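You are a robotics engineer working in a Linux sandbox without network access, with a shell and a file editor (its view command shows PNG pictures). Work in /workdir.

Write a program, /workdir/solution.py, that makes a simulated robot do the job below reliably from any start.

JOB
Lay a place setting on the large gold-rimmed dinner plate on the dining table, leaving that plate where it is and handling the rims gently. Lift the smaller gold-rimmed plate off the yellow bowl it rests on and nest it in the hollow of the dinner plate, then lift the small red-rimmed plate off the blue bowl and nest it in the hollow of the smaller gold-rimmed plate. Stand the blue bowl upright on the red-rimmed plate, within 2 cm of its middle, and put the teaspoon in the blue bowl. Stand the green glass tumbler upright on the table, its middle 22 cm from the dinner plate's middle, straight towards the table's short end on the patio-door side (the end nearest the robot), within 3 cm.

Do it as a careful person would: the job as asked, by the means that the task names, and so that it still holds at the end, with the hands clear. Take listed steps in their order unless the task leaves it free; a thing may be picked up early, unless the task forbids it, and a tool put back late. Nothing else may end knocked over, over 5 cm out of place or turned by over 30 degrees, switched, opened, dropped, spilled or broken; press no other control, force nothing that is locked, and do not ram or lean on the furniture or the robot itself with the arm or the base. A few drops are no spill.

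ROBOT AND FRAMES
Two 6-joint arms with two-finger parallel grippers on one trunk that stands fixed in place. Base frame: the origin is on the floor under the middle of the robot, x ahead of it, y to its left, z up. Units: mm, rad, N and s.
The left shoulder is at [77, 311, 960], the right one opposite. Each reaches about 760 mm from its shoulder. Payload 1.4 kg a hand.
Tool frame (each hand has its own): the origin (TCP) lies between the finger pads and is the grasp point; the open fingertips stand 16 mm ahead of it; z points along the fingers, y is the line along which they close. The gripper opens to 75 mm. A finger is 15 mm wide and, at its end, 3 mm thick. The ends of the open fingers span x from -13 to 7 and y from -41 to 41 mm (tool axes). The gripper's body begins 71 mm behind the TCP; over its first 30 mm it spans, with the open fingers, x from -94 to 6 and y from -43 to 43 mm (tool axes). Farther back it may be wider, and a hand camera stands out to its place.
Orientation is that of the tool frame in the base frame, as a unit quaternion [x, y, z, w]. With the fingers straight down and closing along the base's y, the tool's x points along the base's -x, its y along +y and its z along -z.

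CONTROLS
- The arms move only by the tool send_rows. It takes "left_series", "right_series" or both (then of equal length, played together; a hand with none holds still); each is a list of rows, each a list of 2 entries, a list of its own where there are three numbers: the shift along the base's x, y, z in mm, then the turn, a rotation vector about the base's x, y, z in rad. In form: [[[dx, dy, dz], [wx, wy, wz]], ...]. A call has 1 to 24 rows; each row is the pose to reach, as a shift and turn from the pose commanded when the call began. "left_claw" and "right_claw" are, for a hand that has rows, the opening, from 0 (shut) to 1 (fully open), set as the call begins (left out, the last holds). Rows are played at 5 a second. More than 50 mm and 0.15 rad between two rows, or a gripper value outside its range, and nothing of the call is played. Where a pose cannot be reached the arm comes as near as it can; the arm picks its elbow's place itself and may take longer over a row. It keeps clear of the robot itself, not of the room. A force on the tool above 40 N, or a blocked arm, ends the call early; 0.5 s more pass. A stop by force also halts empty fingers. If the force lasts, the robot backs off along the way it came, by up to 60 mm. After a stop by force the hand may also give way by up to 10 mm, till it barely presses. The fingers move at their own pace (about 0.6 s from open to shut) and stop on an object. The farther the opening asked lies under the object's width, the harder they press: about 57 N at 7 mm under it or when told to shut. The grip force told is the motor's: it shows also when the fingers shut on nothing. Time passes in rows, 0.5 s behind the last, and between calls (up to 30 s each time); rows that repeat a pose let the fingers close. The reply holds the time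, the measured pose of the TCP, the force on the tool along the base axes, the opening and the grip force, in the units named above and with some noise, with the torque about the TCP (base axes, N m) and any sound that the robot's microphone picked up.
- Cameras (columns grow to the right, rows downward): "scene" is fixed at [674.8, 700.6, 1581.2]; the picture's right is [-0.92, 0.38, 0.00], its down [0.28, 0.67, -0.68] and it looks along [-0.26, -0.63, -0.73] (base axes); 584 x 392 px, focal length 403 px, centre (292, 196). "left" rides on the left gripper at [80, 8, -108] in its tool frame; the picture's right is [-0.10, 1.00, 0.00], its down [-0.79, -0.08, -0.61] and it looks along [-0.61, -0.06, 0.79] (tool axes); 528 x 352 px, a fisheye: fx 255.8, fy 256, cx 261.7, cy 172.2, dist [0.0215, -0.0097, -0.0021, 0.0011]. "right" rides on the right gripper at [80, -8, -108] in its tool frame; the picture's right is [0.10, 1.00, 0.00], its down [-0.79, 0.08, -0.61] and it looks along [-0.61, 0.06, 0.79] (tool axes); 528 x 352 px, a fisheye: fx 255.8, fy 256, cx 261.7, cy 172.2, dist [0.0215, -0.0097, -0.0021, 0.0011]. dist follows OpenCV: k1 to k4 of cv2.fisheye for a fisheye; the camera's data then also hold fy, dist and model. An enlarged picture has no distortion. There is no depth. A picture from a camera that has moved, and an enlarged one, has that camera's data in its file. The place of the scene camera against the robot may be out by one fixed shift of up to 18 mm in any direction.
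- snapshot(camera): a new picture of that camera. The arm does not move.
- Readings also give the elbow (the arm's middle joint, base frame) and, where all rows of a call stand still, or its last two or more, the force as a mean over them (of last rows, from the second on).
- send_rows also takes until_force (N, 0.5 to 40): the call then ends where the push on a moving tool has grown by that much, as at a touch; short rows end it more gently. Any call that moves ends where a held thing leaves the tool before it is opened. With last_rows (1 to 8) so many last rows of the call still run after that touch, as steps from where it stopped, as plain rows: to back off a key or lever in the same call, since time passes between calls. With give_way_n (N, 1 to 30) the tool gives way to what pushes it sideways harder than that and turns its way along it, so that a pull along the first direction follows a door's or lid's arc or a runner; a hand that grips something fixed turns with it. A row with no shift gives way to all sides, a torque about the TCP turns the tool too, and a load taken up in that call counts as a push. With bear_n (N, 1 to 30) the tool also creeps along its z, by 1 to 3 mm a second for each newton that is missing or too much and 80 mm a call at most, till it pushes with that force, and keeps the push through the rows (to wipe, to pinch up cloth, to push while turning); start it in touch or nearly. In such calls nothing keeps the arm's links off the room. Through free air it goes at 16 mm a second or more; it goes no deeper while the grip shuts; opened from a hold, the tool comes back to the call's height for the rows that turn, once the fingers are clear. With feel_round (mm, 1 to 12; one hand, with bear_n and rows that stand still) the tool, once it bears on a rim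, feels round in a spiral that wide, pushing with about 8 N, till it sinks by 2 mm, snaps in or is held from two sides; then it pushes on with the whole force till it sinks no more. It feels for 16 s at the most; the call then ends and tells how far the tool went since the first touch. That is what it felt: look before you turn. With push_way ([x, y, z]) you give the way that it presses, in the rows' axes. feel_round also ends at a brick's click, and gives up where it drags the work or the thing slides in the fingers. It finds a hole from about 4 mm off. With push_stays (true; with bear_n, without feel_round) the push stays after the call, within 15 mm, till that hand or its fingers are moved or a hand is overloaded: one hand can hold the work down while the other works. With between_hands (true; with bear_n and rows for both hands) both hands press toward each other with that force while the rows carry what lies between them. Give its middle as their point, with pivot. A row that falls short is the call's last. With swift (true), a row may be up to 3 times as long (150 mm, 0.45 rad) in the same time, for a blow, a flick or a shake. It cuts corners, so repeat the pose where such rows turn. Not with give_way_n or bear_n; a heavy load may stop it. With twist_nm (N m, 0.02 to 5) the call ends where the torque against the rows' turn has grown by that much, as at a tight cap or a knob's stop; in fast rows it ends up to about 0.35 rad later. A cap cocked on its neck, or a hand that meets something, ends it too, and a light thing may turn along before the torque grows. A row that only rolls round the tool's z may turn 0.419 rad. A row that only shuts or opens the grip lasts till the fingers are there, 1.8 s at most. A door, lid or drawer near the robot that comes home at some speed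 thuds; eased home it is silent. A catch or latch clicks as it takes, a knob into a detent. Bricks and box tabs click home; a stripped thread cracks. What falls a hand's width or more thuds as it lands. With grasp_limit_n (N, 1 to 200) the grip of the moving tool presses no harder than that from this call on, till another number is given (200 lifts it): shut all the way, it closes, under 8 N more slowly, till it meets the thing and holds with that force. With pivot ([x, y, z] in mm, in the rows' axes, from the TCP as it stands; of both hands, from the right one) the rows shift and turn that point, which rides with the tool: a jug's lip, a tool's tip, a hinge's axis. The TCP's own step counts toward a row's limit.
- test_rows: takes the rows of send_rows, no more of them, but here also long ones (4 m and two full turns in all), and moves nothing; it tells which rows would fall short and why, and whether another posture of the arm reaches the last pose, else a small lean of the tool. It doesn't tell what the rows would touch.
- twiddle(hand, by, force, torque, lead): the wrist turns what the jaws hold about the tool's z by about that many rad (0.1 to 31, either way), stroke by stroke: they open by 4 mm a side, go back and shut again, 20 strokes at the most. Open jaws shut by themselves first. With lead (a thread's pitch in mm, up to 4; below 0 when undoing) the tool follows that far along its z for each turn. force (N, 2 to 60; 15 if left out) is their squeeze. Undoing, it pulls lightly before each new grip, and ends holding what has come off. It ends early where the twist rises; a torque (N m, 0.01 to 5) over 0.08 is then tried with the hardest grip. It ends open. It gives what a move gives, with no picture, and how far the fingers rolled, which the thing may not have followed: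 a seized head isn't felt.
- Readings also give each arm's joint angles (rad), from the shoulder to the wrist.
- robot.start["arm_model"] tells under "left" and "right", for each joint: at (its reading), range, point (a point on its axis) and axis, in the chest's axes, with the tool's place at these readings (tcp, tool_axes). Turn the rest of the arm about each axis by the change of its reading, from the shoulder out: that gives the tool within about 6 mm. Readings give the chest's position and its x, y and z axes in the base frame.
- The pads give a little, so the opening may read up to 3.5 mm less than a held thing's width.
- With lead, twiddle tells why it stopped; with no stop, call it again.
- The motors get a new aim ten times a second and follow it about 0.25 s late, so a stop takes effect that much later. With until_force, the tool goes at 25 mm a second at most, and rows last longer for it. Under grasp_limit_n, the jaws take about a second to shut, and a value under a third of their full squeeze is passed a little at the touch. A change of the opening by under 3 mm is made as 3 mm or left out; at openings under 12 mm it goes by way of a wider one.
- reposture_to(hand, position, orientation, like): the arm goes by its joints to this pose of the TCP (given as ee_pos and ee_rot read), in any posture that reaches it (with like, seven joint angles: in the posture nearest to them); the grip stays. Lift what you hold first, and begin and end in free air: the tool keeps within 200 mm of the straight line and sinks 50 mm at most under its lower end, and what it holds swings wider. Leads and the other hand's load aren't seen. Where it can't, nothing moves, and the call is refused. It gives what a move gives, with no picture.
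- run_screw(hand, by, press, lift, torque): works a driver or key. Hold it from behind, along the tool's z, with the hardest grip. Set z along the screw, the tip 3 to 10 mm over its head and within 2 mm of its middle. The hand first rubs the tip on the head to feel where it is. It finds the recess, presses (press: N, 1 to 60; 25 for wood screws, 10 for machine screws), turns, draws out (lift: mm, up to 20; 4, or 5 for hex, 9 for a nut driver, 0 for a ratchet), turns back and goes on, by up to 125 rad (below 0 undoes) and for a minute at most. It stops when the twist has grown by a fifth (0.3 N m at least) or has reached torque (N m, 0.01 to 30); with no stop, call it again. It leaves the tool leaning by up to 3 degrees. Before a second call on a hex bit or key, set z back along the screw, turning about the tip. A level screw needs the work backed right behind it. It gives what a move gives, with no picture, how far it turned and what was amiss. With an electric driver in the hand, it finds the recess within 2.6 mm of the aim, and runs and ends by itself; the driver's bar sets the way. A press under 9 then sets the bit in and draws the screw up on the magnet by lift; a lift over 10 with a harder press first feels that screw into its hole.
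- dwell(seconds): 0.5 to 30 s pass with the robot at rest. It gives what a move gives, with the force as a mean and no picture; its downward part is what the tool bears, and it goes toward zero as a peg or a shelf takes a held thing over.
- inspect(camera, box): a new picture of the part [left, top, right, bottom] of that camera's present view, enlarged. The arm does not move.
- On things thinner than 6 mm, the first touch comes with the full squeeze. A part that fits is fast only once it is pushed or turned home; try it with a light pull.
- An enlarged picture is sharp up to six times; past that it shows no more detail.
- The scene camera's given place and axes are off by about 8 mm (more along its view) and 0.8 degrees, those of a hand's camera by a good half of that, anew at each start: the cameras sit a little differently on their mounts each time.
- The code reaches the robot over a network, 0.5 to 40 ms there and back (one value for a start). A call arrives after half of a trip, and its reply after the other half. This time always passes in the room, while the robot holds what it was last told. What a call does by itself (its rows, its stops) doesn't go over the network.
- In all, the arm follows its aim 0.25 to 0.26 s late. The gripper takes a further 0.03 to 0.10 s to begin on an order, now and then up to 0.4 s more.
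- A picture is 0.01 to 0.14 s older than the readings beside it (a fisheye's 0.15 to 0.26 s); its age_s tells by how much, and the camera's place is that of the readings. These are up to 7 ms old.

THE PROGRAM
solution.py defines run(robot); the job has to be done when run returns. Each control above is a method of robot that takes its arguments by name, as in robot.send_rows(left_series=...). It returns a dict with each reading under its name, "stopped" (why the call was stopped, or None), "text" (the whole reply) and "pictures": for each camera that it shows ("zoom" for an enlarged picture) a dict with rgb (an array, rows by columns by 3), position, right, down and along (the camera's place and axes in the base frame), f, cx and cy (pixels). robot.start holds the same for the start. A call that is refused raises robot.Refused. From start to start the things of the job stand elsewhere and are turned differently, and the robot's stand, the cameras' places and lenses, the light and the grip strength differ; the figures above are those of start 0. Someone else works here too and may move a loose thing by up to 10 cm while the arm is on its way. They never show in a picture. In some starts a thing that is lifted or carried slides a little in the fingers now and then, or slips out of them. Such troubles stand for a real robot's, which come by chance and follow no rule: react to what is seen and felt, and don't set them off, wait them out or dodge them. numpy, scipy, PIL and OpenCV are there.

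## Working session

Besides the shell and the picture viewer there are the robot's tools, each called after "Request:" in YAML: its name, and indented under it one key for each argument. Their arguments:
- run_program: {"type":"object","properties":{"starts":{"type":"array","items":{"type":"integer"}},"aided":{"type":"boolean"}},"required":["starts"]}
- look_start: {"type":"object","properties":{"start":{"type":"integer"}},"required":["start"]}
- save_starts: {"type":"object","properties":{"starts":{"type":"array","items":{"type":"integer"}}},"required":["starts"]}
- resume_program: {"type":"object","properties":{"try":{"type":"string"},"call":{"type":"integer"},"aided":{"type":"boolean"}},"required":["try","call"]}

Start 0 reads:
clock: 0.0
left_ee_pos: [340.9, 521.2, 887.3]
left_ee_rot: [0.0, 1.0, 0.004, 0.003]
left_wrist_force: [0.5, 0.4, 0.5]
left_wrist_torque: [0.04, 0.0, -0.01]
left_gripper_width: 75.0
left_grip_force: 0.0
left_joint angles: [-0.595, 0.499, 0.0, 1.567, 1.065, 1.574, -0.595]
left_elbow: [181.2, 382.0, 1192.1]
right_ee_pos: [398.0, -300.1, 884.8]
right_ee_rot: [-0.004, 1.0, -0.003, 0.002]
right_wrist_force: [-0.4, 0.0, 0.7]
right_wrist_torque: [-0.03, 0.01, -0.01]
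right_gripper_width: 75.0
right_grip_force: 0.2
right_joint angles: [0.003, 0.468, 0.0, 1.627, 1.044, 1.578, -0.003]
right_elbow: [198.9, -299.0, 1196.0]
chest position: [-0.2, 0.1, 960.0]
chest axes: [[1.0, 0.0, 0.0], [0.0, 1.0, 0.0], [0.0, 0.0, 1.0]]
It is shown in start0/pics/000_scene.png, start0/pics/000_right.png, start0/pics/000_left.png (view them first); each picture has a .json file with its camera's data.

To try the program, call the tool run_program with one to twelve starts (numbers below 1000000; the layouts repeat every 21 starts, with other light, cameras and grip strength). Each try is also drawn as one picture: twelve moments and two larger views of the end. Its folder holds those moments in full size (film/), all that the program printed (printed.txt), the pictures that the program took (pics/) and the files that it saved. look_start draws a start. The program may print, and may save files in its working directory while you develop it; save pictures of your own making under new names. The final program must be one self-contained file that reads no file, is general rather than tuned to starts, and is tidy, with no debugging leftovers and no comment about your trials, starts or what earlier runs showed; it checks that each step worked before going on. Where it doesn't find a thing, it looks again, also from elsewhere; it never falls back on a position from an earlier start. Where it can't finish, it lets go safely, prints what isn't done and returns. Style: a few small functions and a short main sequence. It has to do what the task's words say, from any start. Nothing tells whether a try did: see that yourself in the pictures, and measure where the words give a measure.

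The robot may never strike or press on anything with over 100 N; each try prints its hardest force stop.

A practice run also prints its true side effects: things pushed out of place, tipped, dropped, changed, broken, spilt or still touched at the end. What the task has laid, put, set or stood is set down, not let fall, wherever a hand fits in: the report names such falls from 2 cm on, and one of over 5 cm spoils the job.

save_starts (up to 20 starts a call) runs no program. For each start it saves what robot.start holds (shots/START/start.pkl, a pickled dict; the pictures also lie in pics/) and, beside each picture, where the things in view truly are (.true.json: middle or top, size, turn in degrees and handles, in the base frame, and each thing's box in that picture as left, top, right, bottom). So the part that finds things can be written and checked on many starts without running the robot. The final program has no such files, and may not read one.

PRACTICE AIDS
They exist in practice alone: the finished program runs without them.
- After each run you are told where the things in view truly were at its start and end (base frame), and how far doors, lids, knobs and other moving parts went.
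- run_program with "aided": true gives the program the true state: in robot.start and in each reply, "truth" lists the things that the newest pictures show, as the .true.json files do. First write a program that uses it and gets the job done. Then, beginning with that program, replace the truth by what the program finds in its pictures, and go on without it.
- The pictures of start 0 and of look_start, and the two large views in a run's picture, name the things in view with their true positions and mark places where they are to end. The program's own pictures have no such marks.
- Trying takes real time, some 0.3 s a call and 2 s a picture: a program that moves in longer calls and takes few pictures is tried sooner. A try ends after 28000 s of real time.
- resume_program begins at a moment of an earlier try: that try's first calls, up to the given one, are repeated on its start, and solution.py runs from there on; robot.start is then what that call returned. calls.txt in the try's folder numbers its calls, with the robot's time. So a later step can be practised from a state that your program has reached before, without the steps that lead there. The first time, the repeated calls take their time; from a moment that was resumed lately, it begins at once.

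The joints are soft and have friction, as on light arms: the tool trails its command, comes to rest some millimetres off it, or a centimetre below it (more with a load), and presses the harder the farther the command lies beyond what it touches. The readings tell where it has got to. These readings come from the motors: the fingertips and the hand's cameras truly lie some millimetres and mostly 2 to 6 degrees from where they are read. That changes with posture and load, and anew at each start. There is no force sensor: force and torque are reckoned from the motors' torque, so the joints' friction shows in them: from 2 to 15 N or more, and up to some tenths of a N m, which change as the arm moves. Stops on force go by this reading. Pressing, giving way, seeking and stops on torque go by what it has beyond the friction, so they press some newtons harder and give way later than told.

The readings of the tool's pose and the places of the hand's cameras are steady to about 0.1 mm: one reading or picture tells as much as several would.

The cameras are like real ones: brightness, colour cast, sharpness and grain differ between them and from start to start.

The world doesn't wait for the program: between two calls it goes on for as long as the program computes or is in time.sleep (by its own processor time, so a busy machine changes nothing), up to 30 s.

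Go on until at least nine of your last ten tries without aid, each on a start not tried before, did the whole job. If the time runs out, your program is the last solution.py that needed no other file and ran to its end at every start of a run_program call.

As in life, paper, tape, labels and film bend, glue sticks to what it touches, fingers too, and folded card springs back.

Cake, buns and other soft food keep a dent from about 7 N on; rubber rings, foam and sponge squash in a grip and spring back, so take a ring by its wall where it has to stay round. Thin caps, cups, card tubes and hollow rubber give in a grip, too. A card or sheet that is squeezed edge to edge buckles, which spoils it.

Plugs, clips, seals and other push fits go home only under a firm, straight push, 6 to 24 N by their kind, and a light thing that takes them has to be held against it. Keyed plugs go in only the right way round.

```bash
cd /workdir; ls -laR . | head -50; cat start0/pics/*.json; nproc; free -g
```

```text
.:
total 16
drwxr-xr-x  4 agent agent 4096 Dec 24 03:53 .
drwxr-xr-x 22 root  root  4096 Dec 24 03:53 ..
drwxr-xr-x  2 agent agent 4096 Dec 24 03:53 pics
drwxr-xr-x  3 agent agent 4096 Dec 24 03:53 start0

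./pics:
total 8
drwxr-xr-x 2 agent agent 4096 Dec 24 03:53 .
drwxr-xr-x 4 agent agent 4096 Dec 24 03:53 ..

./start0:
total 12
drwxr-xr-x 3 agent agent 4096 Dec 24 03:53 .
drwxr-xr-x 4 agent agent 4096 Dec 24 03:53 ..
drwxr-xr-x 2 agent agent 4096 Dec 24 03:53 pics

./start0/pics:
total 900
drwxr-xr-x 2 agent agent   4096 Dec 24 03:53 .
drwxr-xr-x 3 agent agent   4096 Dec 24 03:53 ..
-rw-r--r-- 1 agent agent    272 Jan  1  1970 000_left.json
-rw-r--r-- 1 agent agent 222715 Jan  1  1970 000_left.png
-rw-r--r-- 1 agent agent    274 Jan  1  1970 000_right.json
-rw-r--r-- 1 agent agent 283836 Jan  1  1970 000_right.png
-rw-r--r-- 1 agent agent    194 Jan  1  1970 000_scene.json
-rw-r--r-- 1 agent agent 386668 Jan  1  1970 000_scene.png
{"position": [260.6, 527.2, 994.7], "right": [0.0978, 0.9951, 0.0107], "down": [0.7828, -0.0835, 0.6167], "along": [0.6146, -0.052, -0.7871], "f": 255.8, "cx": 261.7, "cy": 172.2, "fy": 256.0, "dist": [0.0215, -0.0097, -0.0021, 0.0011], "model": "fisheye", "age_s": 0.201}{"position": [317.6, -307.3, 991.9], "right": [-0.1048, 0.9944, -0.0059], "down": [0.7843, 0.0862, 0.6143], "along": [0.6114, 0.0598, -0.7891], "f": 255.8, "cx": 261.7, "cy": 172.2, "fy": 256.0, "dist": [0.0215, -0.0097, -0.0021, 0.0011], "model": "fisheye", "age_s": 0.158}{"position": [674.8, 700.6, 1581.2], "right": [-0.923, 0.3849, 0.0], "down": [0.2806, 0.673, -0.6843], "along": [-0.2634, -0.6316, -0.7292], "f": 403.2, "cx": 292.0, "cy": 196.0, "age_s": 0.046}2
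               total        used        free      shared  buff/cache   available
Mem:               3           0           3           0           0           3
Swap:              0           0           0
```

View /workdir/start0/pics/000_scene.png

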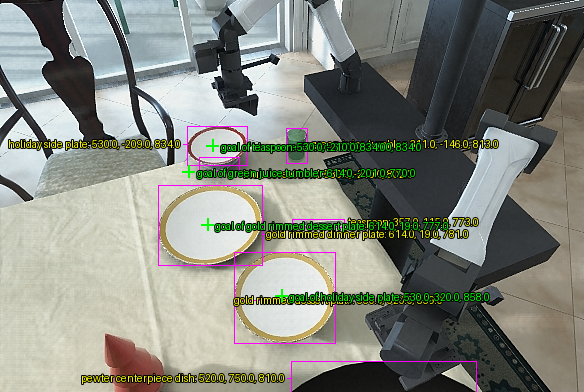

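View /workdir/start0/pics/000_right.png

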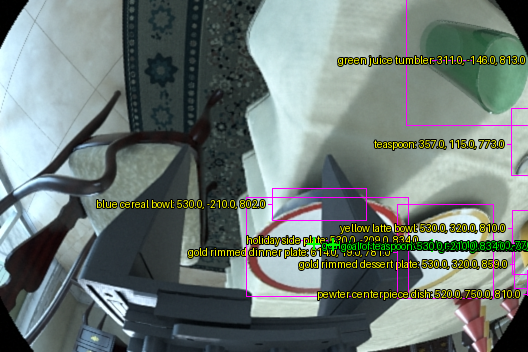

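View /workdir/start0/pics/000_left.png

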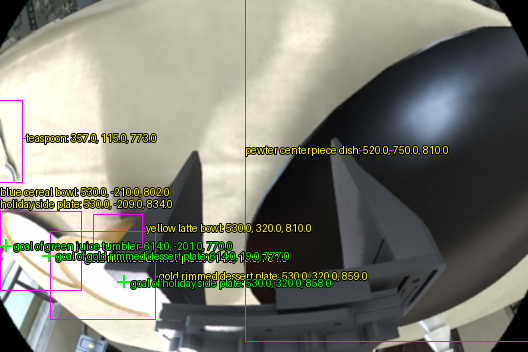

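Request:
save_starts:
  starts: [0,1,2,3,4,5,6,7,8,9,10,11,12,13,14,15,16,17,18,19]

```text
shots/0: start.pkl, pics/000_scene.true.json, pics/000_right.true.json, pics/000_left.true.json
shots/1: start.pkl, pics/000_scene.true.json, pics/000_right.true.json, pics/000_left.true.json
shots/2: start.pkl, pics/000_scene.true.json, pics/000_right.true.json, pics/000_left.true.json
shots/3: start.pkl, pics/000_scene.true.json, pics/000_right.true.json, pics/000_left.true.json
shots/4: start.pkl, pics/000_scene.true.json, pics/000_right.true.json, pics/000_left.true.json
shots/5: start.pkl, pics/000_scene.true.json, pics/000_right.true.json, pics/000_left.true.json
shots/6: start.pkl, pics/000_scene.true.json, pics/000_right.true.json, pics/000_left.true.json
shots/7: start.pkl, pics/000_scene.true.json, pics/000_right.true.json, pics/000_left.true.json
shots/8: start.pkl, pics/000_scene.true.json, pics/000_right.true.json, pics/000_left.true.json
shots/9: start.pkl, pics/000_scene.true.json, pics/000_right.true.json, pics/000_left.true.json
shots/10: start.pkl, pics/000_scene.true.json, pics/000_right.true.json, pics/000_left.true.json
shots/11: start.pkl, pics/000_scene.true.json, pics/000_right.true.json, pics/000_left.true.json
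shots/12: start.pkl, pics/000_scene.true.json, pics/000_right.true.json, pics/000_left.true.json
shots/13: start.pkl, pics/000_scene.true.json, pics/000_right.true.json, pics/000_left.true.json
shots/14: start.pkl, pics/000_scene.true.json, pics/000_right.true.json, pics/000_left.true.json
shots/15: start.pkl, pics/000_scene.true.json, pics/000_right.true.json, pics/000_left.true.json
shots/16: start.pkl, pics/000_scene.true.json, pics/000_right.true.json, pics/000_left.true.json
shots/17: start.pkl, pics/000_scene.true.json, pics/000_right.true.json, pics/000_left.true.json
shots/18: start.pkl, pics/000_scene.true.json, pics/000_right.true.json, pics/000_left.true.json
shots/19: start.pkl, pics/000_scene.true.json, pics/000_right.true.json, pics/000_left.true.json
```

```bash
cd /workdir; ls -R shots/0; cat shots/0/pics/000_scene.true.json; echo; cat shots/0/pics/000_right.true.json; echo; python3 -c "
import pickle
s=pickle.load(open('shots/0/start.pkl','rb'))
for k,v in s.items():
    if k!='pictures': print(k,repr(v))
for k,v in s['pictures'].items():
    print(k,{a:(b if a!='rgb' else (b.shape,b.dtype)) for a,b in v.items()})
"; python3 -c "
import cv2,scipy,numpy,sys;print(cv2.__version__,scipy.__version__,numpy.__version__,sys.version)"; pip list 2>/dev/null
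```

```text
shots/0:
pics
start.pkl

shots/0/pics:
000_left.json
000_left.png
000_left.true.json
000_right.json
000_right.png
000_right.true.json
000_scene.json
000_scene.png
000_scene.true.json
{"time_s": 0.0, "things": [{"name": "gold rimmed dessert plate", "centre": [530.0, 320.0, 859.0], "size": [200.0, 200.0, 17.0], "yaw": -180.0, "tilt": 0, "foot_top_z": [851.0, 867.0], "box": [234, 252, 335, 343]}, {"name": "gold rimmed dinner plate", "centre": [614.0, 19.0, 781.0], "size": [260.0, 260.0, 21.0], "yaw": 180.0, "tilt": 0, "foot_top_z": [770.0, 791.0], "box": [158, 185, 262, 265]}, {"name": "holiday side plate", "centre": [530.0, -209.0, 834.0], "size": [170.0, 170.0, 15.0], "yaw": -180.0, "tilt": 0, "foot_top_z": [826.0, 842.0], "box": [187, 126, 247, 165]}, {"name": "blue cereal bowl", "centre": [530.0, -210.0, 802.0], "size": [144.0, 144.0, 63.0], "yaw": -180.0, "tilt": 0, "foot_top_z": [770.0, 834.0], "box": [199, 157, 239, 171]}, {"name": "green juice tumbler", "centre": [311.0, -146.0, 813.0], "size": [60.0, 60.0, 85.0], "yaw": 94.0, "tilt": 0, "foot_top_z": [770.0, 855.0], "box": [286, 128, 307, 163]}, {"name": "teaspoon", "centre": [357.0, 115.0, 773.0], "size": [135.0, 26.0, 7.0], "yaw": -21.0, "tilt": 0, "foot_top_z": [770.0, 777.0], "box": [292, 219, 344, 227]}, {"name": "yellow latte bowl", "centre": [530.0, 320.0, 810.0], "size": [130.0, 130.0, 81.0], "yaw": -180.0, "tilt": 0, "foot_top_z": [770.0, 851.0]}, {"name": "pewter centerpiece dish", "centre": [520.0, 750.0, 810.0], "size": [540.0, 514.0, 79.0], "yaw": -180.0, "tilt": 0, "foot_top_z": [770.0, 849.0], "box": [291, 361, 476, 392]}]}
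{"time_s": 0.0, "things": [{"name": "gold rimmed dessert plate", "centre": [530.0, 320.0, 859.0], "size": [200.0, 200.0, 17.0], "yaw": -180.0, "tilt": 0, "foot_top_z": [851.0, 867.0], "box": [514, 241, 549, 288]}, {"name": "gold rimmed dinner plate", "centre": [614.0, 19.0, 781.0], "size": [260.0, 260.0, 21.0], "yaw": 180.0, "tilt": 0, "foot_top_z": [770.0, 791.0], "box": [397, 204, 493, 298]}, {"name": "holiday side plate", "centre": [530.0, -209.0, 834.0], "size": [170.0, 170.0, 15.0], "yaw": -180.0, "tilt": 0, "foot_top_z": [826.0, 842.0], "box": [246, 197, 408, 296]}, {"name": "blue cereal bowl", "centre": [530.0, -210.0, 802.0], "size": [144.0, 144.0, 63.0], "yaw": -180.0, "tilt": 0, "foot_top_z": [770.0, 834.0], "box": [272, 188, 366, 220]}, {"name": "green juice tumbler", "centre": [311.0, -146.0, 813.0], "size": [60.0, 60.0, 85.0], "yaw": 94.0, "tilt": 0, "foot_top_z": [770.0, 855.0], "box": [406, -7, 540, 125]}, {"name": "teaspoon", "centre": [357.0, 115.0, 773.0], "size": [135.0, 26.0, 7.0], "yaw": -21.0, "tilt": 0, "foot_top_z": [770.0, 777.0], "box": [511, 108, 555, 175]}, {"name": "yellow latte bowl", "centre": [530.0, 320.0, 810.0], "size": [130.0, 130.0, 81.0], "yaw": -180.0, "tilt": 0, "foot_top_z": [770.0, 851.0], "box": [512, 210, 553, 274]}, {"name": "pewter centerpiece dish", "centre": [520.0, 750.0, 810.0], "size": [540.0, 514.0, 79.0], "yaw": -180.0, "tilt": 0, "foot_top_z": [770.0, 849.0], "box": [527, 270, 544, 295]}]}
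stopped None
text 'clock: 0.0\nleft_ee_pos: [340.9, 521.2, 887.3]\nleft_ee_rot: [0.0, 1.0, 0.004, 0.003]\nleft_wrist_force: [0.5, 0.4, 0.5]\nleft_wrist_torque: [0.04, 0.0, -0.01]\nleft_gripper_width: 75.0\nleft_grip_force: 0.0\nleft_joint angles: [-0.595, 0.499, 0.0, 1.567, 1.065, 1.574, -0.595]\nleft_elbow: [181.2, 382.0, 1192.1]\nright_ee_pos: [398.0, -300.1, 884.8]\nright_ee_rot: [-0.004, 1.0, -0.003, 0.002]\nright_wrist_force: [-0.4, 0.0, 0.7]\nright_wrist_torque: [-0.03, 0.01, -0.01]\nright_gripper_width: 75.0\nright_grip_force: 0.2\nright_joint angles: [0.003, 0.468, 0.0, 1.627, 1.044, 1.578, -0.003]\nright_elbow: [198.9, -299.0, 1196.0]\nchest position: [-0.2, 0.1, 960.0]\nchest axes: [[1.0, 0.0, 0.0], [0.0, 1.0, 0.0], [0.0, 0.0, 1.0]]'
clock 0.0
left_ee_pos [340.9, 521.2, 887.3]
left_ee_rot [0.0, 1.0, 0.004, 0.003]
left_wrist_force [0.5, 0.4, 0.5]
left_wrist_torque [0.04, 0.0, -0.01]
left_gripper_width 75.0
left_grip_force 0.0
left_joint angles [-0.595, 0.499, 0.0, 1.567, 1.065, 1.574, -0.595]
left_elbow [181.2, 382.0, 1192.1]
right_ee_pos [398.0, -300.1, 884.8]
right_ee_rot [-0.004, 1.0, -0.003, 0.002]
right_wrist_force [-0.4, 0.0, 0.7]
right_wrist_torque [-0.03, 0.01, -0.01]
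right_gripper_width 75.0
right_grip_force 0.2
right_joint angles [0.003, 0.468, 0.0, 1.627, 1.044, 1.578, -0.003]
right_elbow [198.9, -299.0, 1196.0]
chest position [-0.2, 0.1, 960.0]
chest axes [[1.0, 0.0, 0.0], [0.0, 1.0, 0.0], [0.0, 0.0, 1.0]]
arm_model {'left': {'at': [-0.59586, 0.49882, 0.0, 1.56765, 1.06448, 1.57394, -0.59586], 'range': [[-2.58309, 3.01942], [-1.53589, 2.05949], [0.0, 0.0], [0.03491, 3.05433], [-1.53589, 1.53589], [0.03491, 3.10669], [-2.05949, 2.05949]], 'point': [[60.0, 300.0, -40.9], [76.6, 311.2, 0.0], [76.6, 311.2, 0.0], [181.1, 382.1, 231.8], [383.1, 519.1, 168.0], [416.4, 541.7, 94.5], [384.0, 519.8, 58.7]], 'axis': [[0.0, 0.0, -1.0], [-0.5613, 0.8276, 0.0], [0.0, 0.0, 0.0], [-0.5613, 0.8276, 0.0], [-0.5613, 0.8276, 0.0], [0.8276, 0.5612, 0.0105], [-0.0069, -0.0085, 0.9999]], 'slides': [False, False, False, False, False, False, False], 'tcp': [340.9, 521.0, -72.5], 'tool_axes': [[-1.0, -0.0001, -0.0069], [-0.0001, 1.0, 0.0085], [0.0069, 0.0085, -0.9999]]}, 'right': {'at': [0.00367, 0.4674, 0.0, 1.62752, 1.04318, 1.5776, -0.00401], 'range': [[-2.58309, 3.01942], [-1.53589, 2.05949], [0.0, 0.0], [0.03491, 3.05433], [-1.53589, 1.53589], [0.03491, 3.10669], [-2.05949, 2.05949]], 'point': [[60.0, -300.0, -40.9], [80.0, -299.9, 0.0], [80.0, -299.9, 0.0], [199.0, -299.5, 235.7], [441.1, -298.6, 165.0], [480.8, -298.4, 91.1], [441.5, -298.8, 55.7]], 'axis': [[0.0, 0.0, 1.0], [-0.0037, 1.0, 0.0], [0.0, 0.0, 0.0], [-0.0037, 1.0, 0.0], [-0.0037, 1.0, 0.0], [-1.0, -0.0037, -0.0035], [0.0035, -0.0068, -1.0]], 'slides': [False, False, False, False, False, False, False], 'tcp': [397.9, -300.1, -75.4], 'tool_axes': [[-1.0, -0.0077, -0.0034], [-0.0077, 0.9999, -0.0069], [0.0035, -0.0068, -1.0]]}}
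scene {'position': array([ 674.8,  700.6, 1581.2]), 'right': array([-0.923 ,  0.3849,  0.    ]), 'down': array([ 0.2806,  0.673 , -0.6843]), 'along': array([-0.2634, -0.6316, -0.7292]), 'f': 403.2, 'cx': 292.0, 'cy': 196.0, 'age_s': 0.046, 'rgb': ((392, 584, 3), dtype('uint8'))}
right {'position': array([ 317.6, -307.3,  991.9]), 'right': array([-0.1048,  0.9944, -0.0059]), 'down': array([0.7843, 0.0862, 0.6143]), 'along': array([ 0.6114,  0.0598, -0.7891]), 'f': 255.8, 'cx': 261.7, 'cy': 172.2, 'fy': 256.0, 'dist': array([ 0.0215, -0.0097, -0.0021,  0.0011]), 'model': 'fisheye', 'age_s': 0.158, 'rgb': ((352, 528, 3), dtype('uint8'))}
left {'position': array([260.6, 527.2, 994.7]), 'right': array([0.0978, 0.9951, 0.0107]), 'down': array([ 0.7828, -0.0835,  0.6167]), 'along': array([ 0.6146, -0.052 , -0.7871]), 'f': 255.8, 'cx': 261.7, 'cy': 172.2, 'fy': 256.0, 'dist': array([ 0.0215, -0.0097, -0.0021,  0.0011]), 'model': 'fisheye', 'age_s': 0.201, 'rgb': ((352, 528, 3), dtype('uint8'))}
4.12.0 1.16.1 2.3.5 3.13.15 (main, Aug  5 2026, 12:25:43) [GCC 15.3.0]
```

Request:
save_starts:
  starts: [20,21,22,23,24,25,26,27,28,29,30,31,32,33,34,35,36,37,38,39]

```text
shots/20: start.pkl, pics/000_scene.true.json, pics/000_right.true.json, pics/000_left.true.json
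shots/21: start.pkl, pics/000_scene.true.json, pics/000_right.true.json, pics/000_left.true.json
shots/22: start.pkl, pics/000_scene.true.json, pics/000_right.true.json, pics/000_left.true.json
shots/23: start.pkl, pics/000_scene.true.json, pics/000_right.true.json, pics/000_left.true.json
shots/24: start.pkl, pics/000_scene.true.json, pics/000_right.true.json, pics/000_left.true.json
shots/25: start.pkl, pics/000_scene.true.json, pics/000_right.true.json, pics/000_left.true.json
shots/26: start.pkl, pics/000_scene.true.json, pics/000_right.true.json, pics/000_left.true.json
shots/27: start.pkl, pics/000_scene.true.json, pics/000_right.true.json, pics/000_left.true.json
shots/28: start.pkl, pics/000_scene.true.json, pics/000_right.true.json, pics/000_left.true.json
shots/29: start.pkl, pics/000_scene.true.json, pics/000_right.true.json, pics/000_left.true.json
shots/30: start.pkl, pics/000_scene.true.json, pics/000_right.true.json, pics/000_left.true.json
shots/31: start.pkl, pics/000_scene.true.json, pics/000_right.true.json, pics/000_left.true.json
shots/32: start.pkl, pics/000_scene.true.json, pics/000_right.true.json, pics/000_left.true.json
shots/33: start.pkl, pics/000_scene.true.json, pics/000_right.true.json, pics/000_left.true.json
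shots/34: start.pkl, pics/000_scene.true.json, pics/000_right.true.json, pics/000_left.true.json
shots/35: start.pkl, pics/000_scene.true.json, pics/000_right.true.json, pics/000_left.true.json
shots/36: start.pkl, pics/000_scene.true.json, pics/000_right.true.json, pics/000_left.true.json
shots/37: start.pkl, pics/000_scene.true.json, pics/000_right.true.json, pics/000_left.true.json
shots/38: start.pkl, pics/000_scene.true.json, pics/000_right.true.json, pics/000_left.true.json
shots/39: start.pkl, pics/000_scene.true.json, pics/000_right.true.json, pics/000_left.true.json
```

```bash
cd /workdir; mkdir -p dev; cat > dev/ov.py <<'E'
import pickle,json,numpy as np,cv2
for i in range(24):
    s=pickle.load(open(f'shots/{i}/start.pkl','rb'))
    T={}
    for c in('scene','left','right'):
        for t in json.load(open(f'shots/{i}/pics/000_{c}.true.json'))['things']: T[t['name']]=t
    print(i,s['left_ee_pos'],s['right_ee_pos'],s['pictures']['scene']['position'],s['pictures']['scene']['along'],s['pictures']['scene']['f'],s['chest position'])
    for n,t in sorted(T.items()): print('   ',n,t['centre'],t['size'],t['yaw'],t['tilt'],t['foot_top_z'])
for k in range(3):
    ims=[cv2.imread(f'shots/{i}/pics/000_scene.png') for i in range(k*9,k*9+9)]
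    cv2.imwrite(f'dev/ov{k}.png',np.vstack([np.hstack(ims[j*3:j*3+3]) for j in range(3)]))
E
python3 dev/ov.py
```

```text
0 [340.9, 521.2, 887.3] [398.0, -300.1, 884.8] [ 674.8  700.6 1581.2] [-0.2634 -0.6316 -0.7292] 403.2 [-0.2, 0.1, 960.0]
    blue cereal bowl [530.0, -210.0, 802.0] [144.0, 144.0, 63.0] -180.0 0 [770.0, 834.0]
    gold rimmed dessert plate [530.0, 320.0, 859.0] [200.0, 200.0, 17.0] -180.0 0 [851.0, 867.0]
    gold rimmed dinner plate [614.0, 19.0, 781.0] [260.0, 260.0, 21.0] 180.0 0 [770.0, 791.0]
    green juice tumbler [311.0, -146.0, 813.0] [60.0, 60.0, 85.0] 94.0 0 [770.0, 855.0]
    holiday side plate [530.0, -209.0, 834.0] [170.0, 170.0, 15.0] -180.0 0 [826.0, 842.0]
    pewter centerpiece dish [520.0, 750.0, 810.0] [540.0, 514.0, 79.0] -180.0 0 [770.0, 849.0]
    teaspoon [357.0, 115.0, 773.0] [135.0, 26.0, 7.0] -21.0 0 [770.0, 777.0]
    yellow latte bowl [530.0, 320.0, 810.0] [130.0, 130.0, 81.0] -180.0 0 [770.0, 851.0]
1 [326.4, 537.5, 885.8] [397.7, -299.7, 884.4] [ 804.2  641.7 1581.5] [-0.3993 -0.559  -0.7267] 406.2 [0.1, -0.1, 960.2]
    blue cereal bowl [530.0, -210.0, 802.0] [144.0, 144.0, 63.0] -180.0 0 [770.0, 834.0]
    gold rimmed dessert plate [530.0, 320.0, 859.0] [200.0, 200.0, 17.0] -180.0 0 [851.0, 867.0]
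    gold rimmed dinner plate [562.0, 48.0, 781.0] [260.0, 260.0, 21.0] 180.0 0 [770.0, 791.0]
    green juice tumbler [285.0, -74.0, 813.0] [60.0, 60.0, 85.0] 137.0 0 [770.0, 855.0]
    holiday side plate [530.0, -209.0, 834.0] [170.0, 170.0, 15.0] -180.0 0 [826.0, 842.0]
    pewter centerpiece dish [520.0, 750.0, 810.0] [540.0, 514.0, 79.0] -180.0 0 [770.0, 849.0]
    teaspoon [372.0, 268.0, 773.0] [135.0, 26.0, 7.0] 51.0 0 [770.0, 777.0]
    yellow latte bowl [530.0, 320.0, 810.0] [130.0, 130.0, 81.0] -180.0 0 [770.0, 851.0]
2 [395.8, 299.7, 885.6] [397.5, -303.0, 884.6] [ 888.2 -476.9 1529.5] [-0.4895  0.5204 -0.6997] 490.3 [0.1, -0.0, 960.0]
    blue cereal bowl [530.0, -310.0, 802.0] [144.0, 144.0, 63.0] -180.0 0 [770.0, 834.0]
    gold rimmed dessert plate [530.0, 220.0, 859.0] [200.0, 200.0, 17.0] -180.0 0 [851.0, 867.0]
    gold rimmed dinner plate [582.0, -58.0, 781.0] [260.0, 260.0, 21.0] 180.0 0 [770.0, 791.0]
    green juice tumbler [286.0, -63.0, 813.0] [60.0, 60.0, 85.0] 25.0 1 [770.0, 856.0]
    holiday side plate [530.0, -309.0, 834.0] [170.0, 170.0, 15.0] -180.0 0 [826.0, 842.0]
    pewter centerpiece dish [520.0, 650.0, 810.0] [540.0, 514.0, 79.0] -180.0 0 [770.0, 849.0]
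    red ceramic tree [830.0, 250.0, 880.0] [90.0, 90.0, 220.0] -180.0 0 [770.0, 990.0]
    teaspoon [345.0, 115.0, 773.0] [135.0, 26.0, 7.0] 100.0 0 [770.0, 777.0]
    yellow latte bowl [530.0, 220.0, 810.0] [130.0, 130.0, 81.0] -180.0 0 [770.0, 851.0]
3 [354.4, 504.1, 887.2] [398.2, -300.0, 884.6] [ 937.2  937.2 1632.8] [-0.4526 -0.6873 -0.5681] 538.5 [-0.0, 0.1, 960.0]
    blue cereal bowl [480.0, -260.0, 802.0] [144.0, 144.0, 63.0] -180.0 0 [770.0, 834.0]
    gold rimmed dessert plate [480.0, 270.0, 859.0] [200.0, 200.0, 17.0] -180.0 0 [851.0, 867.0]
    gold rimmed dinner plate [443.0, 7.0, 781.0] [260.0, 260.0, 21.0] 180.0 0 [770.0, 791.0]
    green juice tumbler [238.0, -248.0, 813.0] [60.0, 60.0, 85.0] -3.0 1 [770.0, 856.0]
    holiday side plate [480.0, -259.0, 834.0] [170.0, 170.0, 15.0] -180.0 0 [826.0, 842.0]
    pewter centerpiece dish [470.0, 700.0, 810.0] [540.0, 514.0, 79.0] -180.0 0 [770.0, 849.0]
    teaspoon [265.0, 261.0, 773.0] [135.0, 26.0, 7.0] 102.0 0 [770.0, 777.0]
    yellow latte bowl [480.0, 270.0, 810.0] [130.0, 130.0, 81.0] -180.0 0 [770.0, 851.0]
4 [396.9, 300.8, 885.3] [397.3, -303.1, 884.5] [ 971.2  439.7 1412.7] [-0.5831 -0.5369 -0.6096] 424.6 [-0.0, -0.1, 960.1]
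    blue cereal bowl [530.0, -310.0, 802.0] [144.0, 144.0, 63.0] -180.0 0 [770.0, 834.0]
    gold rimmed dessert plate [530.0, 220.0, 859.0] [200.0, 200.0, 17.0] -180.0 0 [851.0, 867.0]
    gold rimmed dinner plate [523.0, -80.0, 781.0] [260.0, 260.0, 21.0] 180.0 0 [770.0, 791.0]
    green juice tumbler [306.0, -137.0, 813.0] [60.0, 60.0, 85.0] -107.0 0 [770.0, 855.0]
    holiday side plate [530.0, -309.0, 834.0] [170.0, 170.0, 15.0] -180.0 0 [826.0, 842.0]
    pewter centerpiece dish [520.0, 650.0, 810.0] [540.0, 514.0, 79.0] -180.0 0 [770.0, 849.0]
    red ceramic tree [830.0, 250.0, 880.0] [90.0, 90.0, 220.0] -180.0 0 [770.0, 990.0]
    teaspoon [303.0, 49.0, 773.0] [135.0, 26.0, 7.0] -68.0 0 [770.0, 777.0]
    yellow latte bowl [530.0, 220.0, 810.0] [130.0, 130.0, 81.0] -180.0 0 [770.0, 851.0]
5 [310.6, 552.9, 887.2] [398.7, -303.1, 884.7] [ 816.5  755.5 1437.7] [-0.4249 -0.691  -0.5848] 442.3 [0.0, -0.2, 960.0]
    blue cereal bowl [530.0, -210.0, 802.0] [144.0, 144.0, 63.0] -180.0 0 [770.0, 834.0]
    gold rimmed dessert plate [530.0, 320.0, 859.0] [200.0, 200.0, 17.0] -180.0 0 [851.0, 867.0]
    gold rimmed dinner plate [495.0, 97.0, 781.0] [260.0, 260.0, 21.0] 180.0 0 [770.0, 791.0]
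    green juice tumbler [308.0, 48.0, 813.0] [60.0, 60.0, 85.0] -21.0 0 [770.0, 855.0]
    holiday side plate [530.0, -209.0, 834.0] [170.0, 170.0, 15.0] -180.0 0 [826.0, 842.0]
    pewter centerpiece dish [520.0, 750.0, 810.0] [540.0, 514.0, 79.0] -180.0 0 [770.0, 849.0]
    teaspoon [368.0, 315.0, 773.0] [135.0, 26.0, 7.0] 99.0 0 [770.0, 777.0]
    yellow latte bowl [530.0, 320.0, 810.0] [130.0, 130.0, 81.0] -180.0 0 [770.0, 851.0]
6 [303.3, 301.3, 885.3] [397.0, -300.5, 884.2] [ 776.7  480.2 1503.7] [-0.4086 -0.5662 -0.7159] 381.1 [-0.1, 0.1, 959.9]
    blue cereal bowl [480.0, -310.0, 802.0] [144.0, 144.0, 63.0] -180.0 0 [770.0, 834.0]
    gold rimmed dessert plate [480.0, 220.0, 859.0] [200.0, 200.0, 17.0] -180.0 0 [851.0, 867.0]
    gold rimmed dinner plate [449.0, -75.0, 781.0] [260.0, 260.0, 21.0] 180.0 0 [770.0, 791.0]
    green juice tumbler [341.0, -295.0, 813.0] [60.0, 60.0, 85.0] 16.0 0 [770.0, 855.0]
    holiday side plate [480.0, -309.0, 834.0] [170.0, 170.0, 15.0] -180.0 0 [826.0, 842.0]
    pewter centerpiece dish [470.0, 650.0, 810.0] [540.0, 514.0, 79.0] -180.0 0 [770.0, 849.0]
    teaspoon [282.0, 172.0, 773.0] [135.0, 26.0, 7.0] -114.0 0 [770.0, 777.0]
    yellow latte bowl [480.0, 220.0, 810.0] [130.0, 130.0, 81.0] -180.0 0 [770.0, 851.0]
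7 [400.5, 300.6, 889.4] [399.4, -300.0, 884.8] [ 828.5  624.7 1429.7] [-0.4297 -0.6417 -0.6353] 388.7 [-0.0, 0.0, 960.0]
    blue cereal bowl [580.0, -260.0, 802.0] [144.0, 144.0, 63.0] -180.0 0 [770.0, 834.0]
    gold rimmed dessert plate [580.0, 270.0, 859.0] [200.0, 200.0, 17.0] -180.0 0 [851.0, 867.0]
    gold rimmed dinner plate [613.0, -15.0, 781.0] [260.0, 260.0, 21.0] 180.0 0 [770.0, 791.0]
    green juice tumbler [435.0, -218.0, 813.0] [60.0, 60.0, 85.0] -80.0 0 [770.0, 855.0]
    holiday side plate [580.0, -259.0, 834.0] [170.0, 170.0, 15.0] -180.0 0 [826.0, 842.0]
    pewter centerpiece dish [570.0, 700.0, 810.0] [540.0, 514.0, 79.0] -180.0 0 [770.0, 849.0]
    teaspoon [390.0, 257.0, 773.0] [135.0, 26.0, 7.0] -155.0 0 [770.0, 777.0]
    yellow latte bowl [580.0, 270.0, 810.0] [130.0, 130.0, 81.0] -180.0 0 [770.0, 851.0]
8 [393.3, 298.3, 888.7] [397.0, -303.0, 884.5] [ 956.6 -269.8 1575.2] [-0.5811  0.3389 -0.74  ] 525.9 [0.2, 0.1, 960.0]
    blue cereal bowl [530.0, -260.0, 802.0] [144.0, 144.0, 63.0] -180.0 0 [770.0, 834.0]
    gold rimmed dessert plate [530.0, 270.0, 859.0] [200.0, 200.0, 17.0] -180.0 0 [851.0, 867.0]
    gold rimmed dinner plate [544.0, -14.0, 781.0] [260.0, 260.0, 21.0] 180.0 0 [770.0, 791.0]
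    green juice tumbler [349.0, -168.0, 813.0] [60.0, 60.0, 85.0] 118.0 0 [770.0, 855.0]
    holiday side plate [530.0, -259.0, 834.0] [170.0, 170.0, 15.0] -180.0 0 [826.0, 842.0]
    pewter centerpiece dish [520.0, 700.0, 810.0] [540.0, 514.0, 79.0] -180.0 0 [770.0, 849.0]
    red ceramic tree [830.0, 300.0, 880.0] [90.0, 90.0, 220.0] -180.0 0 [770.0, 990.0]
    teaspoon [379.0, 226.0, 773.0] [135.0, 26.0, 7.0] -123.0 0 [770.0, 777.0]
    yellow latte bowl [530.0, 270.0, 810.0] [130.0, 130.0, 81.0] -180.0 0 [770.0, 851.0]
9 [324.6, 538.7, 887.2] [397.2, -299.8, 884.2] [1265.6  125.2 1385.4] [-0.8507 -0.0232 -0.5251] 538.5 [0.2, 0.2, 959.9]
    blue cereal bowl [530.0, -210.0, 802.0] [144.0, 144.0, 63.0] -180.0 0 [770.0, 834.0]
    gold rimmed dessert plate [530.0, 320.0, 859.0] [200.0, 200.0, 17.0] -180.0 0 [851.0, 867.0]
    gold rimmed dinner plate [602.0, 65.0, 781.0] [260.0, 260.0, 21.0] 180.0 0 [770.0, 791.0]
    green juice tumbler [291.0, -156.0, 813.0] [60.0, 60.0, 85.0] 178.0 1 [770.0, 856.0]
    holiday side plate [530.0, -209.0, 834.0] [170.0, 170.0, 15.0] -180.0 0 [826.0, 842.0]
    pewter centerpiece dish [520.0, 750.0, 810.0] [540.0, 514.0, 79.0] -180.0 0 [770.0, 849.0]
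    teaspoon [301.0, 320.0, 773.0] [135.0, 26.0, 7.0] 120.0 0 [770.0, 777.0]
    yellow latte bowl [530.0, 320.0, 810.0] [130.0, 130.0, 81.0] -180.0 0 [770.0, 851.0]
10 [397.8, 299.1, 885.7] [396.6, -299.4, 884.4] [ 939.3  435.9 1452.6] [-0.5174 -0.5475 -0.6577] 405.9 [0.1, 0.2, 960.0]
    blue cereal bowl [530.0, -310.0, 802.0] [144.0, 144.0, 63.0] -180.0 0 [770.0, 834.0]
    gold rimmed dessert plate [530.0, 220.0, 859.0] [200.0, 200.0, 17.0] -180.0 0 [851.0, 867.0]
    gold rimmed dinner plate [520.0, -9.0, 781.0] [260.0, 260.0, 21.0] 180.0 0 [770.0, 791.0]
    green juice tumbler [393.0, -239.0, 813.0] [60.0, 60.0, 85.0] -11.0 0 [770.0, 855.0]
    holiday side plate [530.0, -309.0, 834.0] [170.0, 170.0, 15.0] -180.0 0 [826.0, 842.0]
    pewter centerpiece dish [520.0, 650.0, 810.0] [540.0, 514.0, 79.0] -180.0 0 [770.0, 849.0]
    red ceramic tree [830.0, 250.0, 880.0] [90.0, 90.0, 220.0] -180.0 0 [770.0, 990.0]
    teaspoon [322.0, 2.0, 773.0] [135.0, 26.0, 7.0] 119.0 0 [770.0, 777.0]
    yellow latte bowl [530.0, 220.0, 810.0] [130.0, 130.0, 81.0] -180.0 0 [770.0, 851.0]
11 [398.1, 301.3, 885.3] [398.3, -300.9, 884.5] [ 902.6 -158.3 1613.2] [-0.5807  0.2244 -0.7826] 538.5 [0.2, -0.1, 960.0]
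    blue cereal bowl [480.0, -260.0, 802.0] [144.0, 144.0, 63.0] -180.0 0 [770.0, 834.0]
    gold rimmed dessert plate [480.0, 270.0, 859.0] [200.0, 200.0, 17.0] -180.0 0 [851.0, 867.0]
    gold rimmed dinner plate [465.0, -24.0, 781.0] [260.0, 260.0, 21.0] 180.0 0 [770.0, 791.0]
    green juice tumbler [273.0, -225.0, 813.0] [60.0, 60.0, 85.0] -106.0 0 [770.0, 855.0]
    holiday side plate [480.0, -259.0, 834.0] [170.0, 170.0, 15.0] -180.0 0 [826.0, 842.0]
    pewter centerpiece dish [470.0, 700.0, 810.0] [540.0, 514.0, 79.0] -180.0 0 [770.0, 849.0]
    red ceramic tree [780.0, 300.0, 880.0] [90.0, 90.0, 220.0] -180.0 0 [770.0, 990.0]
    teaspoon [285.0, 280.0, 773.0] [135.0, 26.0, 7.0] -97.0 0 [770.0, 777.0]
    yellow latte bowl [480.0, 270.0, 810.0] [130.0, 130.0, 81.0] -180.0 0 [770.0, 851.0]
12 [396.8, 299.1, 884.7] [397.7, -300.0, 884.2] [ 948.2 -148.6 1646.7] [-0.6026  0.1568 -0.7825] 504.1 [0.1, -0.1, 960.1]
    blue cereal bowl [530.0, -310.0, 802.0] [144.0, 144.0, 63.0] -180.0 0 [770.0, 834.0]
    gold rimmed dessert plate [530.0, 220.0, 859.0] [200.0, 200.0, 17.0] -180.0 0 [851.0, 867.0]
    gold rimmed dinner plate [457.0, -8.0, 781.0] [260.0, 260.0, 21.0] 180.0 0 [770.0, 791.0]
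    green juice tumbler [391.0, -269.0, 813.0] [60.0, 60.0, 85.0] -59.0 0 [770.0, 855.0]
    holiday side plate [530.0, -309.0, 834.0] [170.0, 170.0, 15.0] -180.0 0 [826.0, 842.0]
    pewter centerpiece dish [520.0, 650.0, 810.0] [540.0, 514.0, 79.0] -180.0 0 [770.0, 849.0]
    red ceramic tree [830.0, 250.0, 880.0] [90.0, 90.0, 220.0] -180.0 0 [770.0, 990.0]
    teaspoon [335.0, 237.0, 773.0] [135.0, 26.0, 7.0] 174.0 0 [770.0, 777.0]
    yellow latte bowl [530.0, 220.0, 810.0] [130.0, 130.0, 81.0] -180.0 0 [770.0, 851.0]
13 [329.9, 533.1, 887.2] [397.8, -299.3, 884.6] [ 920.7 -328.2 1554.9] [-0.5501  0.4295 -0.7162] 525.9 [-0.2, 0.1, 959.9]
    blue cereal bowl [530.0, -210.0, 802.0] [144.0, 144.0, 63.0] -180.0 0 [770.0, 834.0]
    gold rimmed dessert plate [530.0, 320.0, 859.0] [200.0, 200.0, 17.0] -180.0 0 [851.0, 867.0]
    gold rimmed dinner plate [525.0, 56.0, 781.0] [260.0, 260.0, 21.0] 180.0 0 [770.0, 791.0]
    green juice tumbler [312.0, -79.0, 813.0] [60.0, 60.0, 85.0] -96.0 0 [770.0, 855.0]
    holiday side plate [530.0, -209.0, 834.0] [170.0, 170.0, 15.0] -180.0 0 [826.0, 842.0]
    pewter centerpiece dish [520.0, 750.0, 810.0] [540.0, 514.0, 79.0] -180.0 0 [770.0, 849.0]
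    teaspoon [316.0, 204.0, 773.0] [135.0, 26.0, 7.0] -72.0 0 [770.0, 777.0]
    yellow latte bowl [530.0, 320.0, 810.0] [130.0, 130.0, 81.0] -180.0 0 [770.0, 851.0]
14 [346.1, 515.2, 888.1] [397.6, -297.7, 884.4] [1158.1  -60.  1419.3] [-0.8112  0.107  -0.5749] 538.5 [0.1, 0.2, 960.2]
    blue cereal bowl [480.0, -260.0, 802.0] [144.0, 144.0, 63.0] -180.0 0 [770.0, 834.0]
    gold rimmed dessert plate [479.0, 271.0, 859.0] [200.0, 200.0, 17.0] 180.0 0 [851.0, 867.0]
    gold rimmed dinner plate [551.0, 23.0, 781.0] [260.0, 260.0, 21.0] 180.0 0 [770.0, 791.0]
    green juice tumbler [233.0, -41.0, 813.0] [60.0, 60.0, 85.0] -136.0 1 [770.0, 856.0]
    holiday side plate [480.0, -259.0, 834.0] [170.0, 170.0, 15.0] -180.0 0 [826.0, 842.0]
    pewter centerpiece dish [470.0, 700.0, 810.0] [540.0, 514.0, 79.0] -180.0 0 [770.0, 849.0]
    teaspoon [288.0, 180.0, 773.0] [135.0, 26.0, 7.0] -177.0 0 [770.0, 777.0]
    yellow latte bowl [480.0, 270.0, 810.0] [130.0, 130.0, 81.0] -180.0 0 [770.0, 851.0]
15 [307.0, 301.9, 885.6] [397.5, -299.9, 884.4] [ 789.7 -308.2 1609.9] [-0.4734  0.4057 -0.7818] 500.6 [-0.3, 0.1, 960.0]
    blue cereal bowl [480.0, -210.0, 802.0] [144.0, 144.0, 63.0] -180.0 0 [770.0, 834.0]
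    gold rimmed dessert plate [480.0, 320.0, 859.0] [200.0, 200.0, 17.0] -180.0 0 [851.0, 867.0]
    gold rimmed dinner plate [444.0, 98.0, 781.0] [260.0, 260.0, 21.0] 180.0 0 [770.0, 791.0]
    green juice tumbler [311.0, -164.0, 813.0] [60.0, 60.0, 85.0] 99.0 0 [770.0, 855.0]
    holiday side plate [480.0, -209.0, 834.0] [170.0, 170.0, 15.0] -180.0 0 [826.0, 842.0]
    teaspoon [314.0, 296.0, 773.0] [135.0, 26.0, 7.0] 34.0 0 [770.0, 777.0]
    yellow latte bowl [480.0, 320.0, 810.0] [130.0, 130.0, 81.0] -180.0 0 [770.0, 851.0]
16 [347.4, 514.2, 887.8] [397.9, -300.7, 884.2] [ 707.8  694.5 1512. ] [-0.3694 -0.6596 -0.6546] 427.4 [0.0, -0.1, 960.0]
    blue cereal bowl [480.0, -260.0, 802.0] [144.0, 144.0, 63.0] -180.0 0 [770.0, 834.0]
    gold rimmed dessert plate [480.0, 270.0, 859.0] [200.0, 200.0, 17.0] -180.0 0 [851.0, 867.0]
    gold rimmed dinner plate [520.0, 19.0, 781.0] [260.0, 260.0, 21.0] 180.0 0 [770.0, 791.0]
    green juice tumbler [251.0, -88.0, 813.0] [60.0, 60.0, 85.0] 100.0 0 [770.0, 855.0]
    holiday side plate [480.0, -259.0, 834.0] [170.0, 170.0, 15.0] -180.0 0 [826.0, 842.0]
    pewter centerpiece dish [470.0, 700.0, 810.0] [540.0, 514.0, 79.0] -180.0 0 [770.0, 849.0]
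    teaspoon [313.0, 228.0, 773.0] [135.0, 26.0, 7.0] -85.0 0 [770.0, 777.0]
    yellow latte bowl [480.0, 270.0, 810.0] [130.0, 130.0, 81.0] -180.0 0 [770.0, 851.0]
17 [397.8, 299.6, 885.5] [397.3, -299.8, 884.3] [ 729.5 -820.6 1759.6] [-0.2447  0.6667 -0.704 ] 538.5 [-0.1, 0.1, 960.1]
    blue cereal bowl [530.0, -260.0, 802.0] [144.0, 144.0, 63.0] -180.0 0 [770.0, 834.0]
    gold rimmed dessert plate [530.0, 270.0, 859.0] [200.0, 200.0, 17.0] -180.0 0 [851.0, 867.0]
    gold rimmed dinner plate [528.0, 20.0, 781.0] [260.0, 260.0, 21.0] 180.0 0 [770.0, 791.0]
    green juice tumbler [334.0, -201.0, 813.0] [60.0, 60.0, 85.0] -100.0 0 [770.0, 855.0]
    holiday side plate [530.0, -259.0, 834.0] [170.0, 170.0, 15.0] -180.0 0 [826.0, 842.0]
    pewter centerpiece dish [520.0, 700.0, 810.0] [540.0, 514.0, 79.0] -180.0 0 [770.0, 849.0]
    red ceramic tree [830.0, 300.0, 880.0] [90.0, 90.0, 220.0] -180.0 0 [770.0, 990.0]
    teaspoon [333.0, 272.0, 773.0] [135.0, 26.0, 7.0] -1.0 0 [770.0, 777.0]
    yellow latte bowl [530.0, 270.0, 810.0] [130.0, 130.0, 81.0] -180.0 0 [770.0, 851.0]
18 [399.2, 303.3, 885.1] [397.8, -300.7, 884.3] [ 956.9 -188.7 1598. ] [-0.5843  0.2598 -0.7688] 534.4 [0.1, 0.1, 960.0]
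    blue cereal bowl [530.0, -260.0, 802.0] [144.0, 144.0, 63.0] -180.0 0 [770.0, 834.0]
    gold rimmed dessert plate [530.0, 270.0, 859.0] [200.0, 200.0, 17.0] -180.0 0 [851.0, 867.0]
    gold rimmed dinner plate [522.0, 11.0, 781.0] [260.0, 260.0, 21.0] 180.0 0 [770.0, 791.0]
    green juice tumbler [273.0, -254.0, 813.0] [60.0, 60.0, 85.0] -97.0 0 [770.0, 856.0]
    holiday side plate [530.0, -259.0, 834.0] [170.0, 170.0, 15.0] -180.0 0 [826.0, 842.0]
    pewter centerpiece dish [520.0, 700.0, 810.0] [540.0, 514.0, 79.0] -180.0 0 [770.0, 849.0]
    red ceramic tree [830.0, 300.0, 880.0] [90.0, 90.0, 220.0] -180.0 0 [770.0, 990.0]
    teaspoon [301.0, 287.0, 773.0] [135.0, 26.0, 7.0] -78.0 0 [770.0, 777.0]
    yellow latte bowl [530.0, 270.0, 810.0] [130.0, 130.0, 81.0] -180.0 0 [770.0, 851.0]
19 [328.9, 533.9, 887.2] [393.7, -299.8, 884.7] [ 767.5 1057.6 1679.5] [-0.2786 -0.7513 -0.5983] 538.5 [-0.2, 0.0, 960.0]
    blue cereal bowl [530.0, -210.0, 802.0] [144.0, 144.0, 63.0] -180.0 0 [770.0, 834.0]
    gold rimmed dessert plate [530.0, 320.0, 859.0] [200.0, 200.0, 17.0] -180.0 0 [851.0, 867.0]
    gold rimmed dinner plate [534.0, 56.0, 781.0] [260.0, 260.0, 21.0] 180.0 0 [770.0, 791.0]
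    green juice tumbler [361.0, -172.0, 813.0] [60.0, 60.0, 85.0] 174.0 0 [770.0, 855.0]
    holiday side plate [530.0, -209.0, 834.0] [170.0, 170.0, 15.0] -180.0 0 [826.0, 842.0]
    pewter centerpiece dish [520.0, 750.0, 810.0] [540.0, 514.0, 79.0] -180.0 0 [770.0, 849.0]
    teaspoon [329.0, 273.0, 773.0] [135.0, 26.0, 7.0] -151.0 0 [770.0, 777.0]
    yellow latte bowl [530.0, 320.0, 810.0] [130.0, 130.0, 81.0] -180.0 0 [770.0, 851.0]
20 [393.3, 296.5, 889.5] [397.2, -303.0, 884.6] [ 716.1  630.6 1417.6] [-0.2522 -0.7476 -0.6144] 386.4 [-0.1, -0.1, 960.0]
    blue cereal bowl [580.0, -310.0, 802.0] [144.0, 144.0, 63.0] -180.0 0 [770.0, 834.0]
    gold rimmed dessert plate [580.0, 220.0, 859.0] [200.0, 200.0, 17.0] -180.0 0 [851.0, 867.0]
    gold rimmed dinner plate [604.0, -78.0, 781.0] [260.0, 260.0, 21.0] 180.0 0 [770.0, 791.0]
    green juice tumbler [331.0, -292.0, 813.0] [60.0, 60.0, 85.0] 136.0 0 [770.0, 856.0]
    holiday side plate [580.0, -309.0, 834.0] [170.0, 170.0, 15.0] -180.0 0 [826.0, 842.0]
    pewter centerpiece dish [570.0, 650.0, 810.0] [540.0, 514.0, 79.0] -180.0 0 [770.0, 849.0]
    teaspoon [425.0, 205.0, 773.0] [135.0, 26.0, 7.0] 64.0 0 [770.0, 777.0]
    yellow latte bowl [580.0, 220.0, 810.0] [130.0, 130.0, 81.0] -180.0 0 [770.0, 851.0]
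21 [341.0, 521.0, 887.5] [398.0, -300.1, 884.6] [ 983.9  936.2 1725.2] [-0.4209 -0.6509 -0.6318] 538.5 [-0.0, 0.1, 959.9]
    blue cereal bowl [530.0, -210.0, 802.0] [144.0, 144.0, 63.0] -180.0 0 [770.0, 834.0]
    gold rimmed dessert plate [530.0, 320.0, 859.0] [200.0, 200.0, 17.0] -180.0 0 [851.0, 867.0]
    gold rimmed dinner plate [614.0, 19.0, 781.0] [260.0, 260.0, 21.0] 180.0 0 [770.0, 791.0]
    green juice tumbler [311.0, -146.0, 813.0] [60.0, 60.0, 85.0] 94.0 0 [770.0, 855.0]
    holiday side plate [530.0, -209.0, 834.0] [170.0, 170.0, 15.0] -180.0 0 [826.0, 842.0]
    pewter centerpiece dish [520.0, 750.0, 810.0] [540.0, 514.0, 79.0] -180.0 0 [770.0, 849.0]
    teaspoon [357.0, 115.0, 773.0] [135.0, 26.0, 7.0] -21.0 0 [770.0, 777.0]
    yellow latte bowl [530.0, 320.0, 810.0] [130.0, 130.0, 81.0] -180.0 0 [770.0, 851.0]
22 [325.2, 539.3, 887.3] [397.5, -299.8, 884.4] [ 931.7  957.4 1731.6] [-0.4325 -0.6373 -0.6378] 538.5 [0.0, -0.1, 960.0]
    blue cereal bowl [530.0, -210.0, 802.0] [144.0, 144.0, 63.0] -180.0 0 [770.0, 834.0]
    gold rimmed dessert plate [530.0, 320.0, 859.0] [200.0, 200.0, 17.0] -180.0 0 [851.0, 867.0]
    gold rimmed dinner plate [562.0, 48.0, 781.0] [260.0, 260.0, 21.0] 180.0 0 [770.0, 791.0]
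    green juice tumbler [285.0, -74.0, 813.0] [60.0, 60.0, 85.0] 137.0 0 [770.0, 855.0]
    holiday side plate [530.0, -209.0, 834.0] [170.0, 170.0, 15.0] -180.0 0 [826.0, 842.0]
    pewter centerpiece dish [520.0, 750.0, 810.0] [540.0, 514.0, 79.0] -180.0 0 [770.0, 849.0]
    teaspoon [372.0, 268.0, 773.0] [135.0, 26.0, 7.0] 51.0 0 [770.0, 777.0]
    yellow latte bowl [530.0, 320.0, 810.0] [130.0, 130.0, 81.0] -180.0 0 [770.0, 851.0]
23 [395.8, 297.3, 885.5] [397.6, -303.0, 884.3] [1117.5  202.1 1424.5] [-0.7545 -0.2591 -0.603 ] 473.2 [0.1, 0.1, 960.0]
    blue cereal bowl [530.0, -310.0, 802.0] [144.0, 144.0, 63.0] -180.0 0 [770.0, 834.0]
    gold rimmed dessert plate [530.0, 220.0, 859.0] [200.0, 200.0, 17.0] -180.0 0 [851.0, 867.0]
    gold rimmed dinner plate [582.0, -58.0, 781.0] [260.0, 260.0, 21.0] 180.0 0 [770.0, 791.0]
    green juice tumbler [286.0, -63.0, 813.0] [60.0, 60.0, 85.0] 25.0 1 [770.0, 856.0]
    holiday side plate [530.0, -309.0, 834.0] [170.0, 170.0, 15.0] -180.0 0 [826.0, 842.0]
    pewter centerpiece dish [520.0, 650.0, 810.0] [540.0, 514.0, 79.0] -180.0 0 [770.0, 849.0]
    red ceramic tree [830.0, 250.0, 880.0] [90.0, 90.0, 220.0] -180.0 0 [770.0, 990.0]
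    teaspoon [345.0, 115.0, 773.0] [135.0, 26.0, 7.0] 100.0 0 [770.0, 777.0]
    yellow latte bowl [530.0, 220.0, 810.0] [130.0, 130.0, 81.0] -180.0 0 [770.0, 851.0]
```

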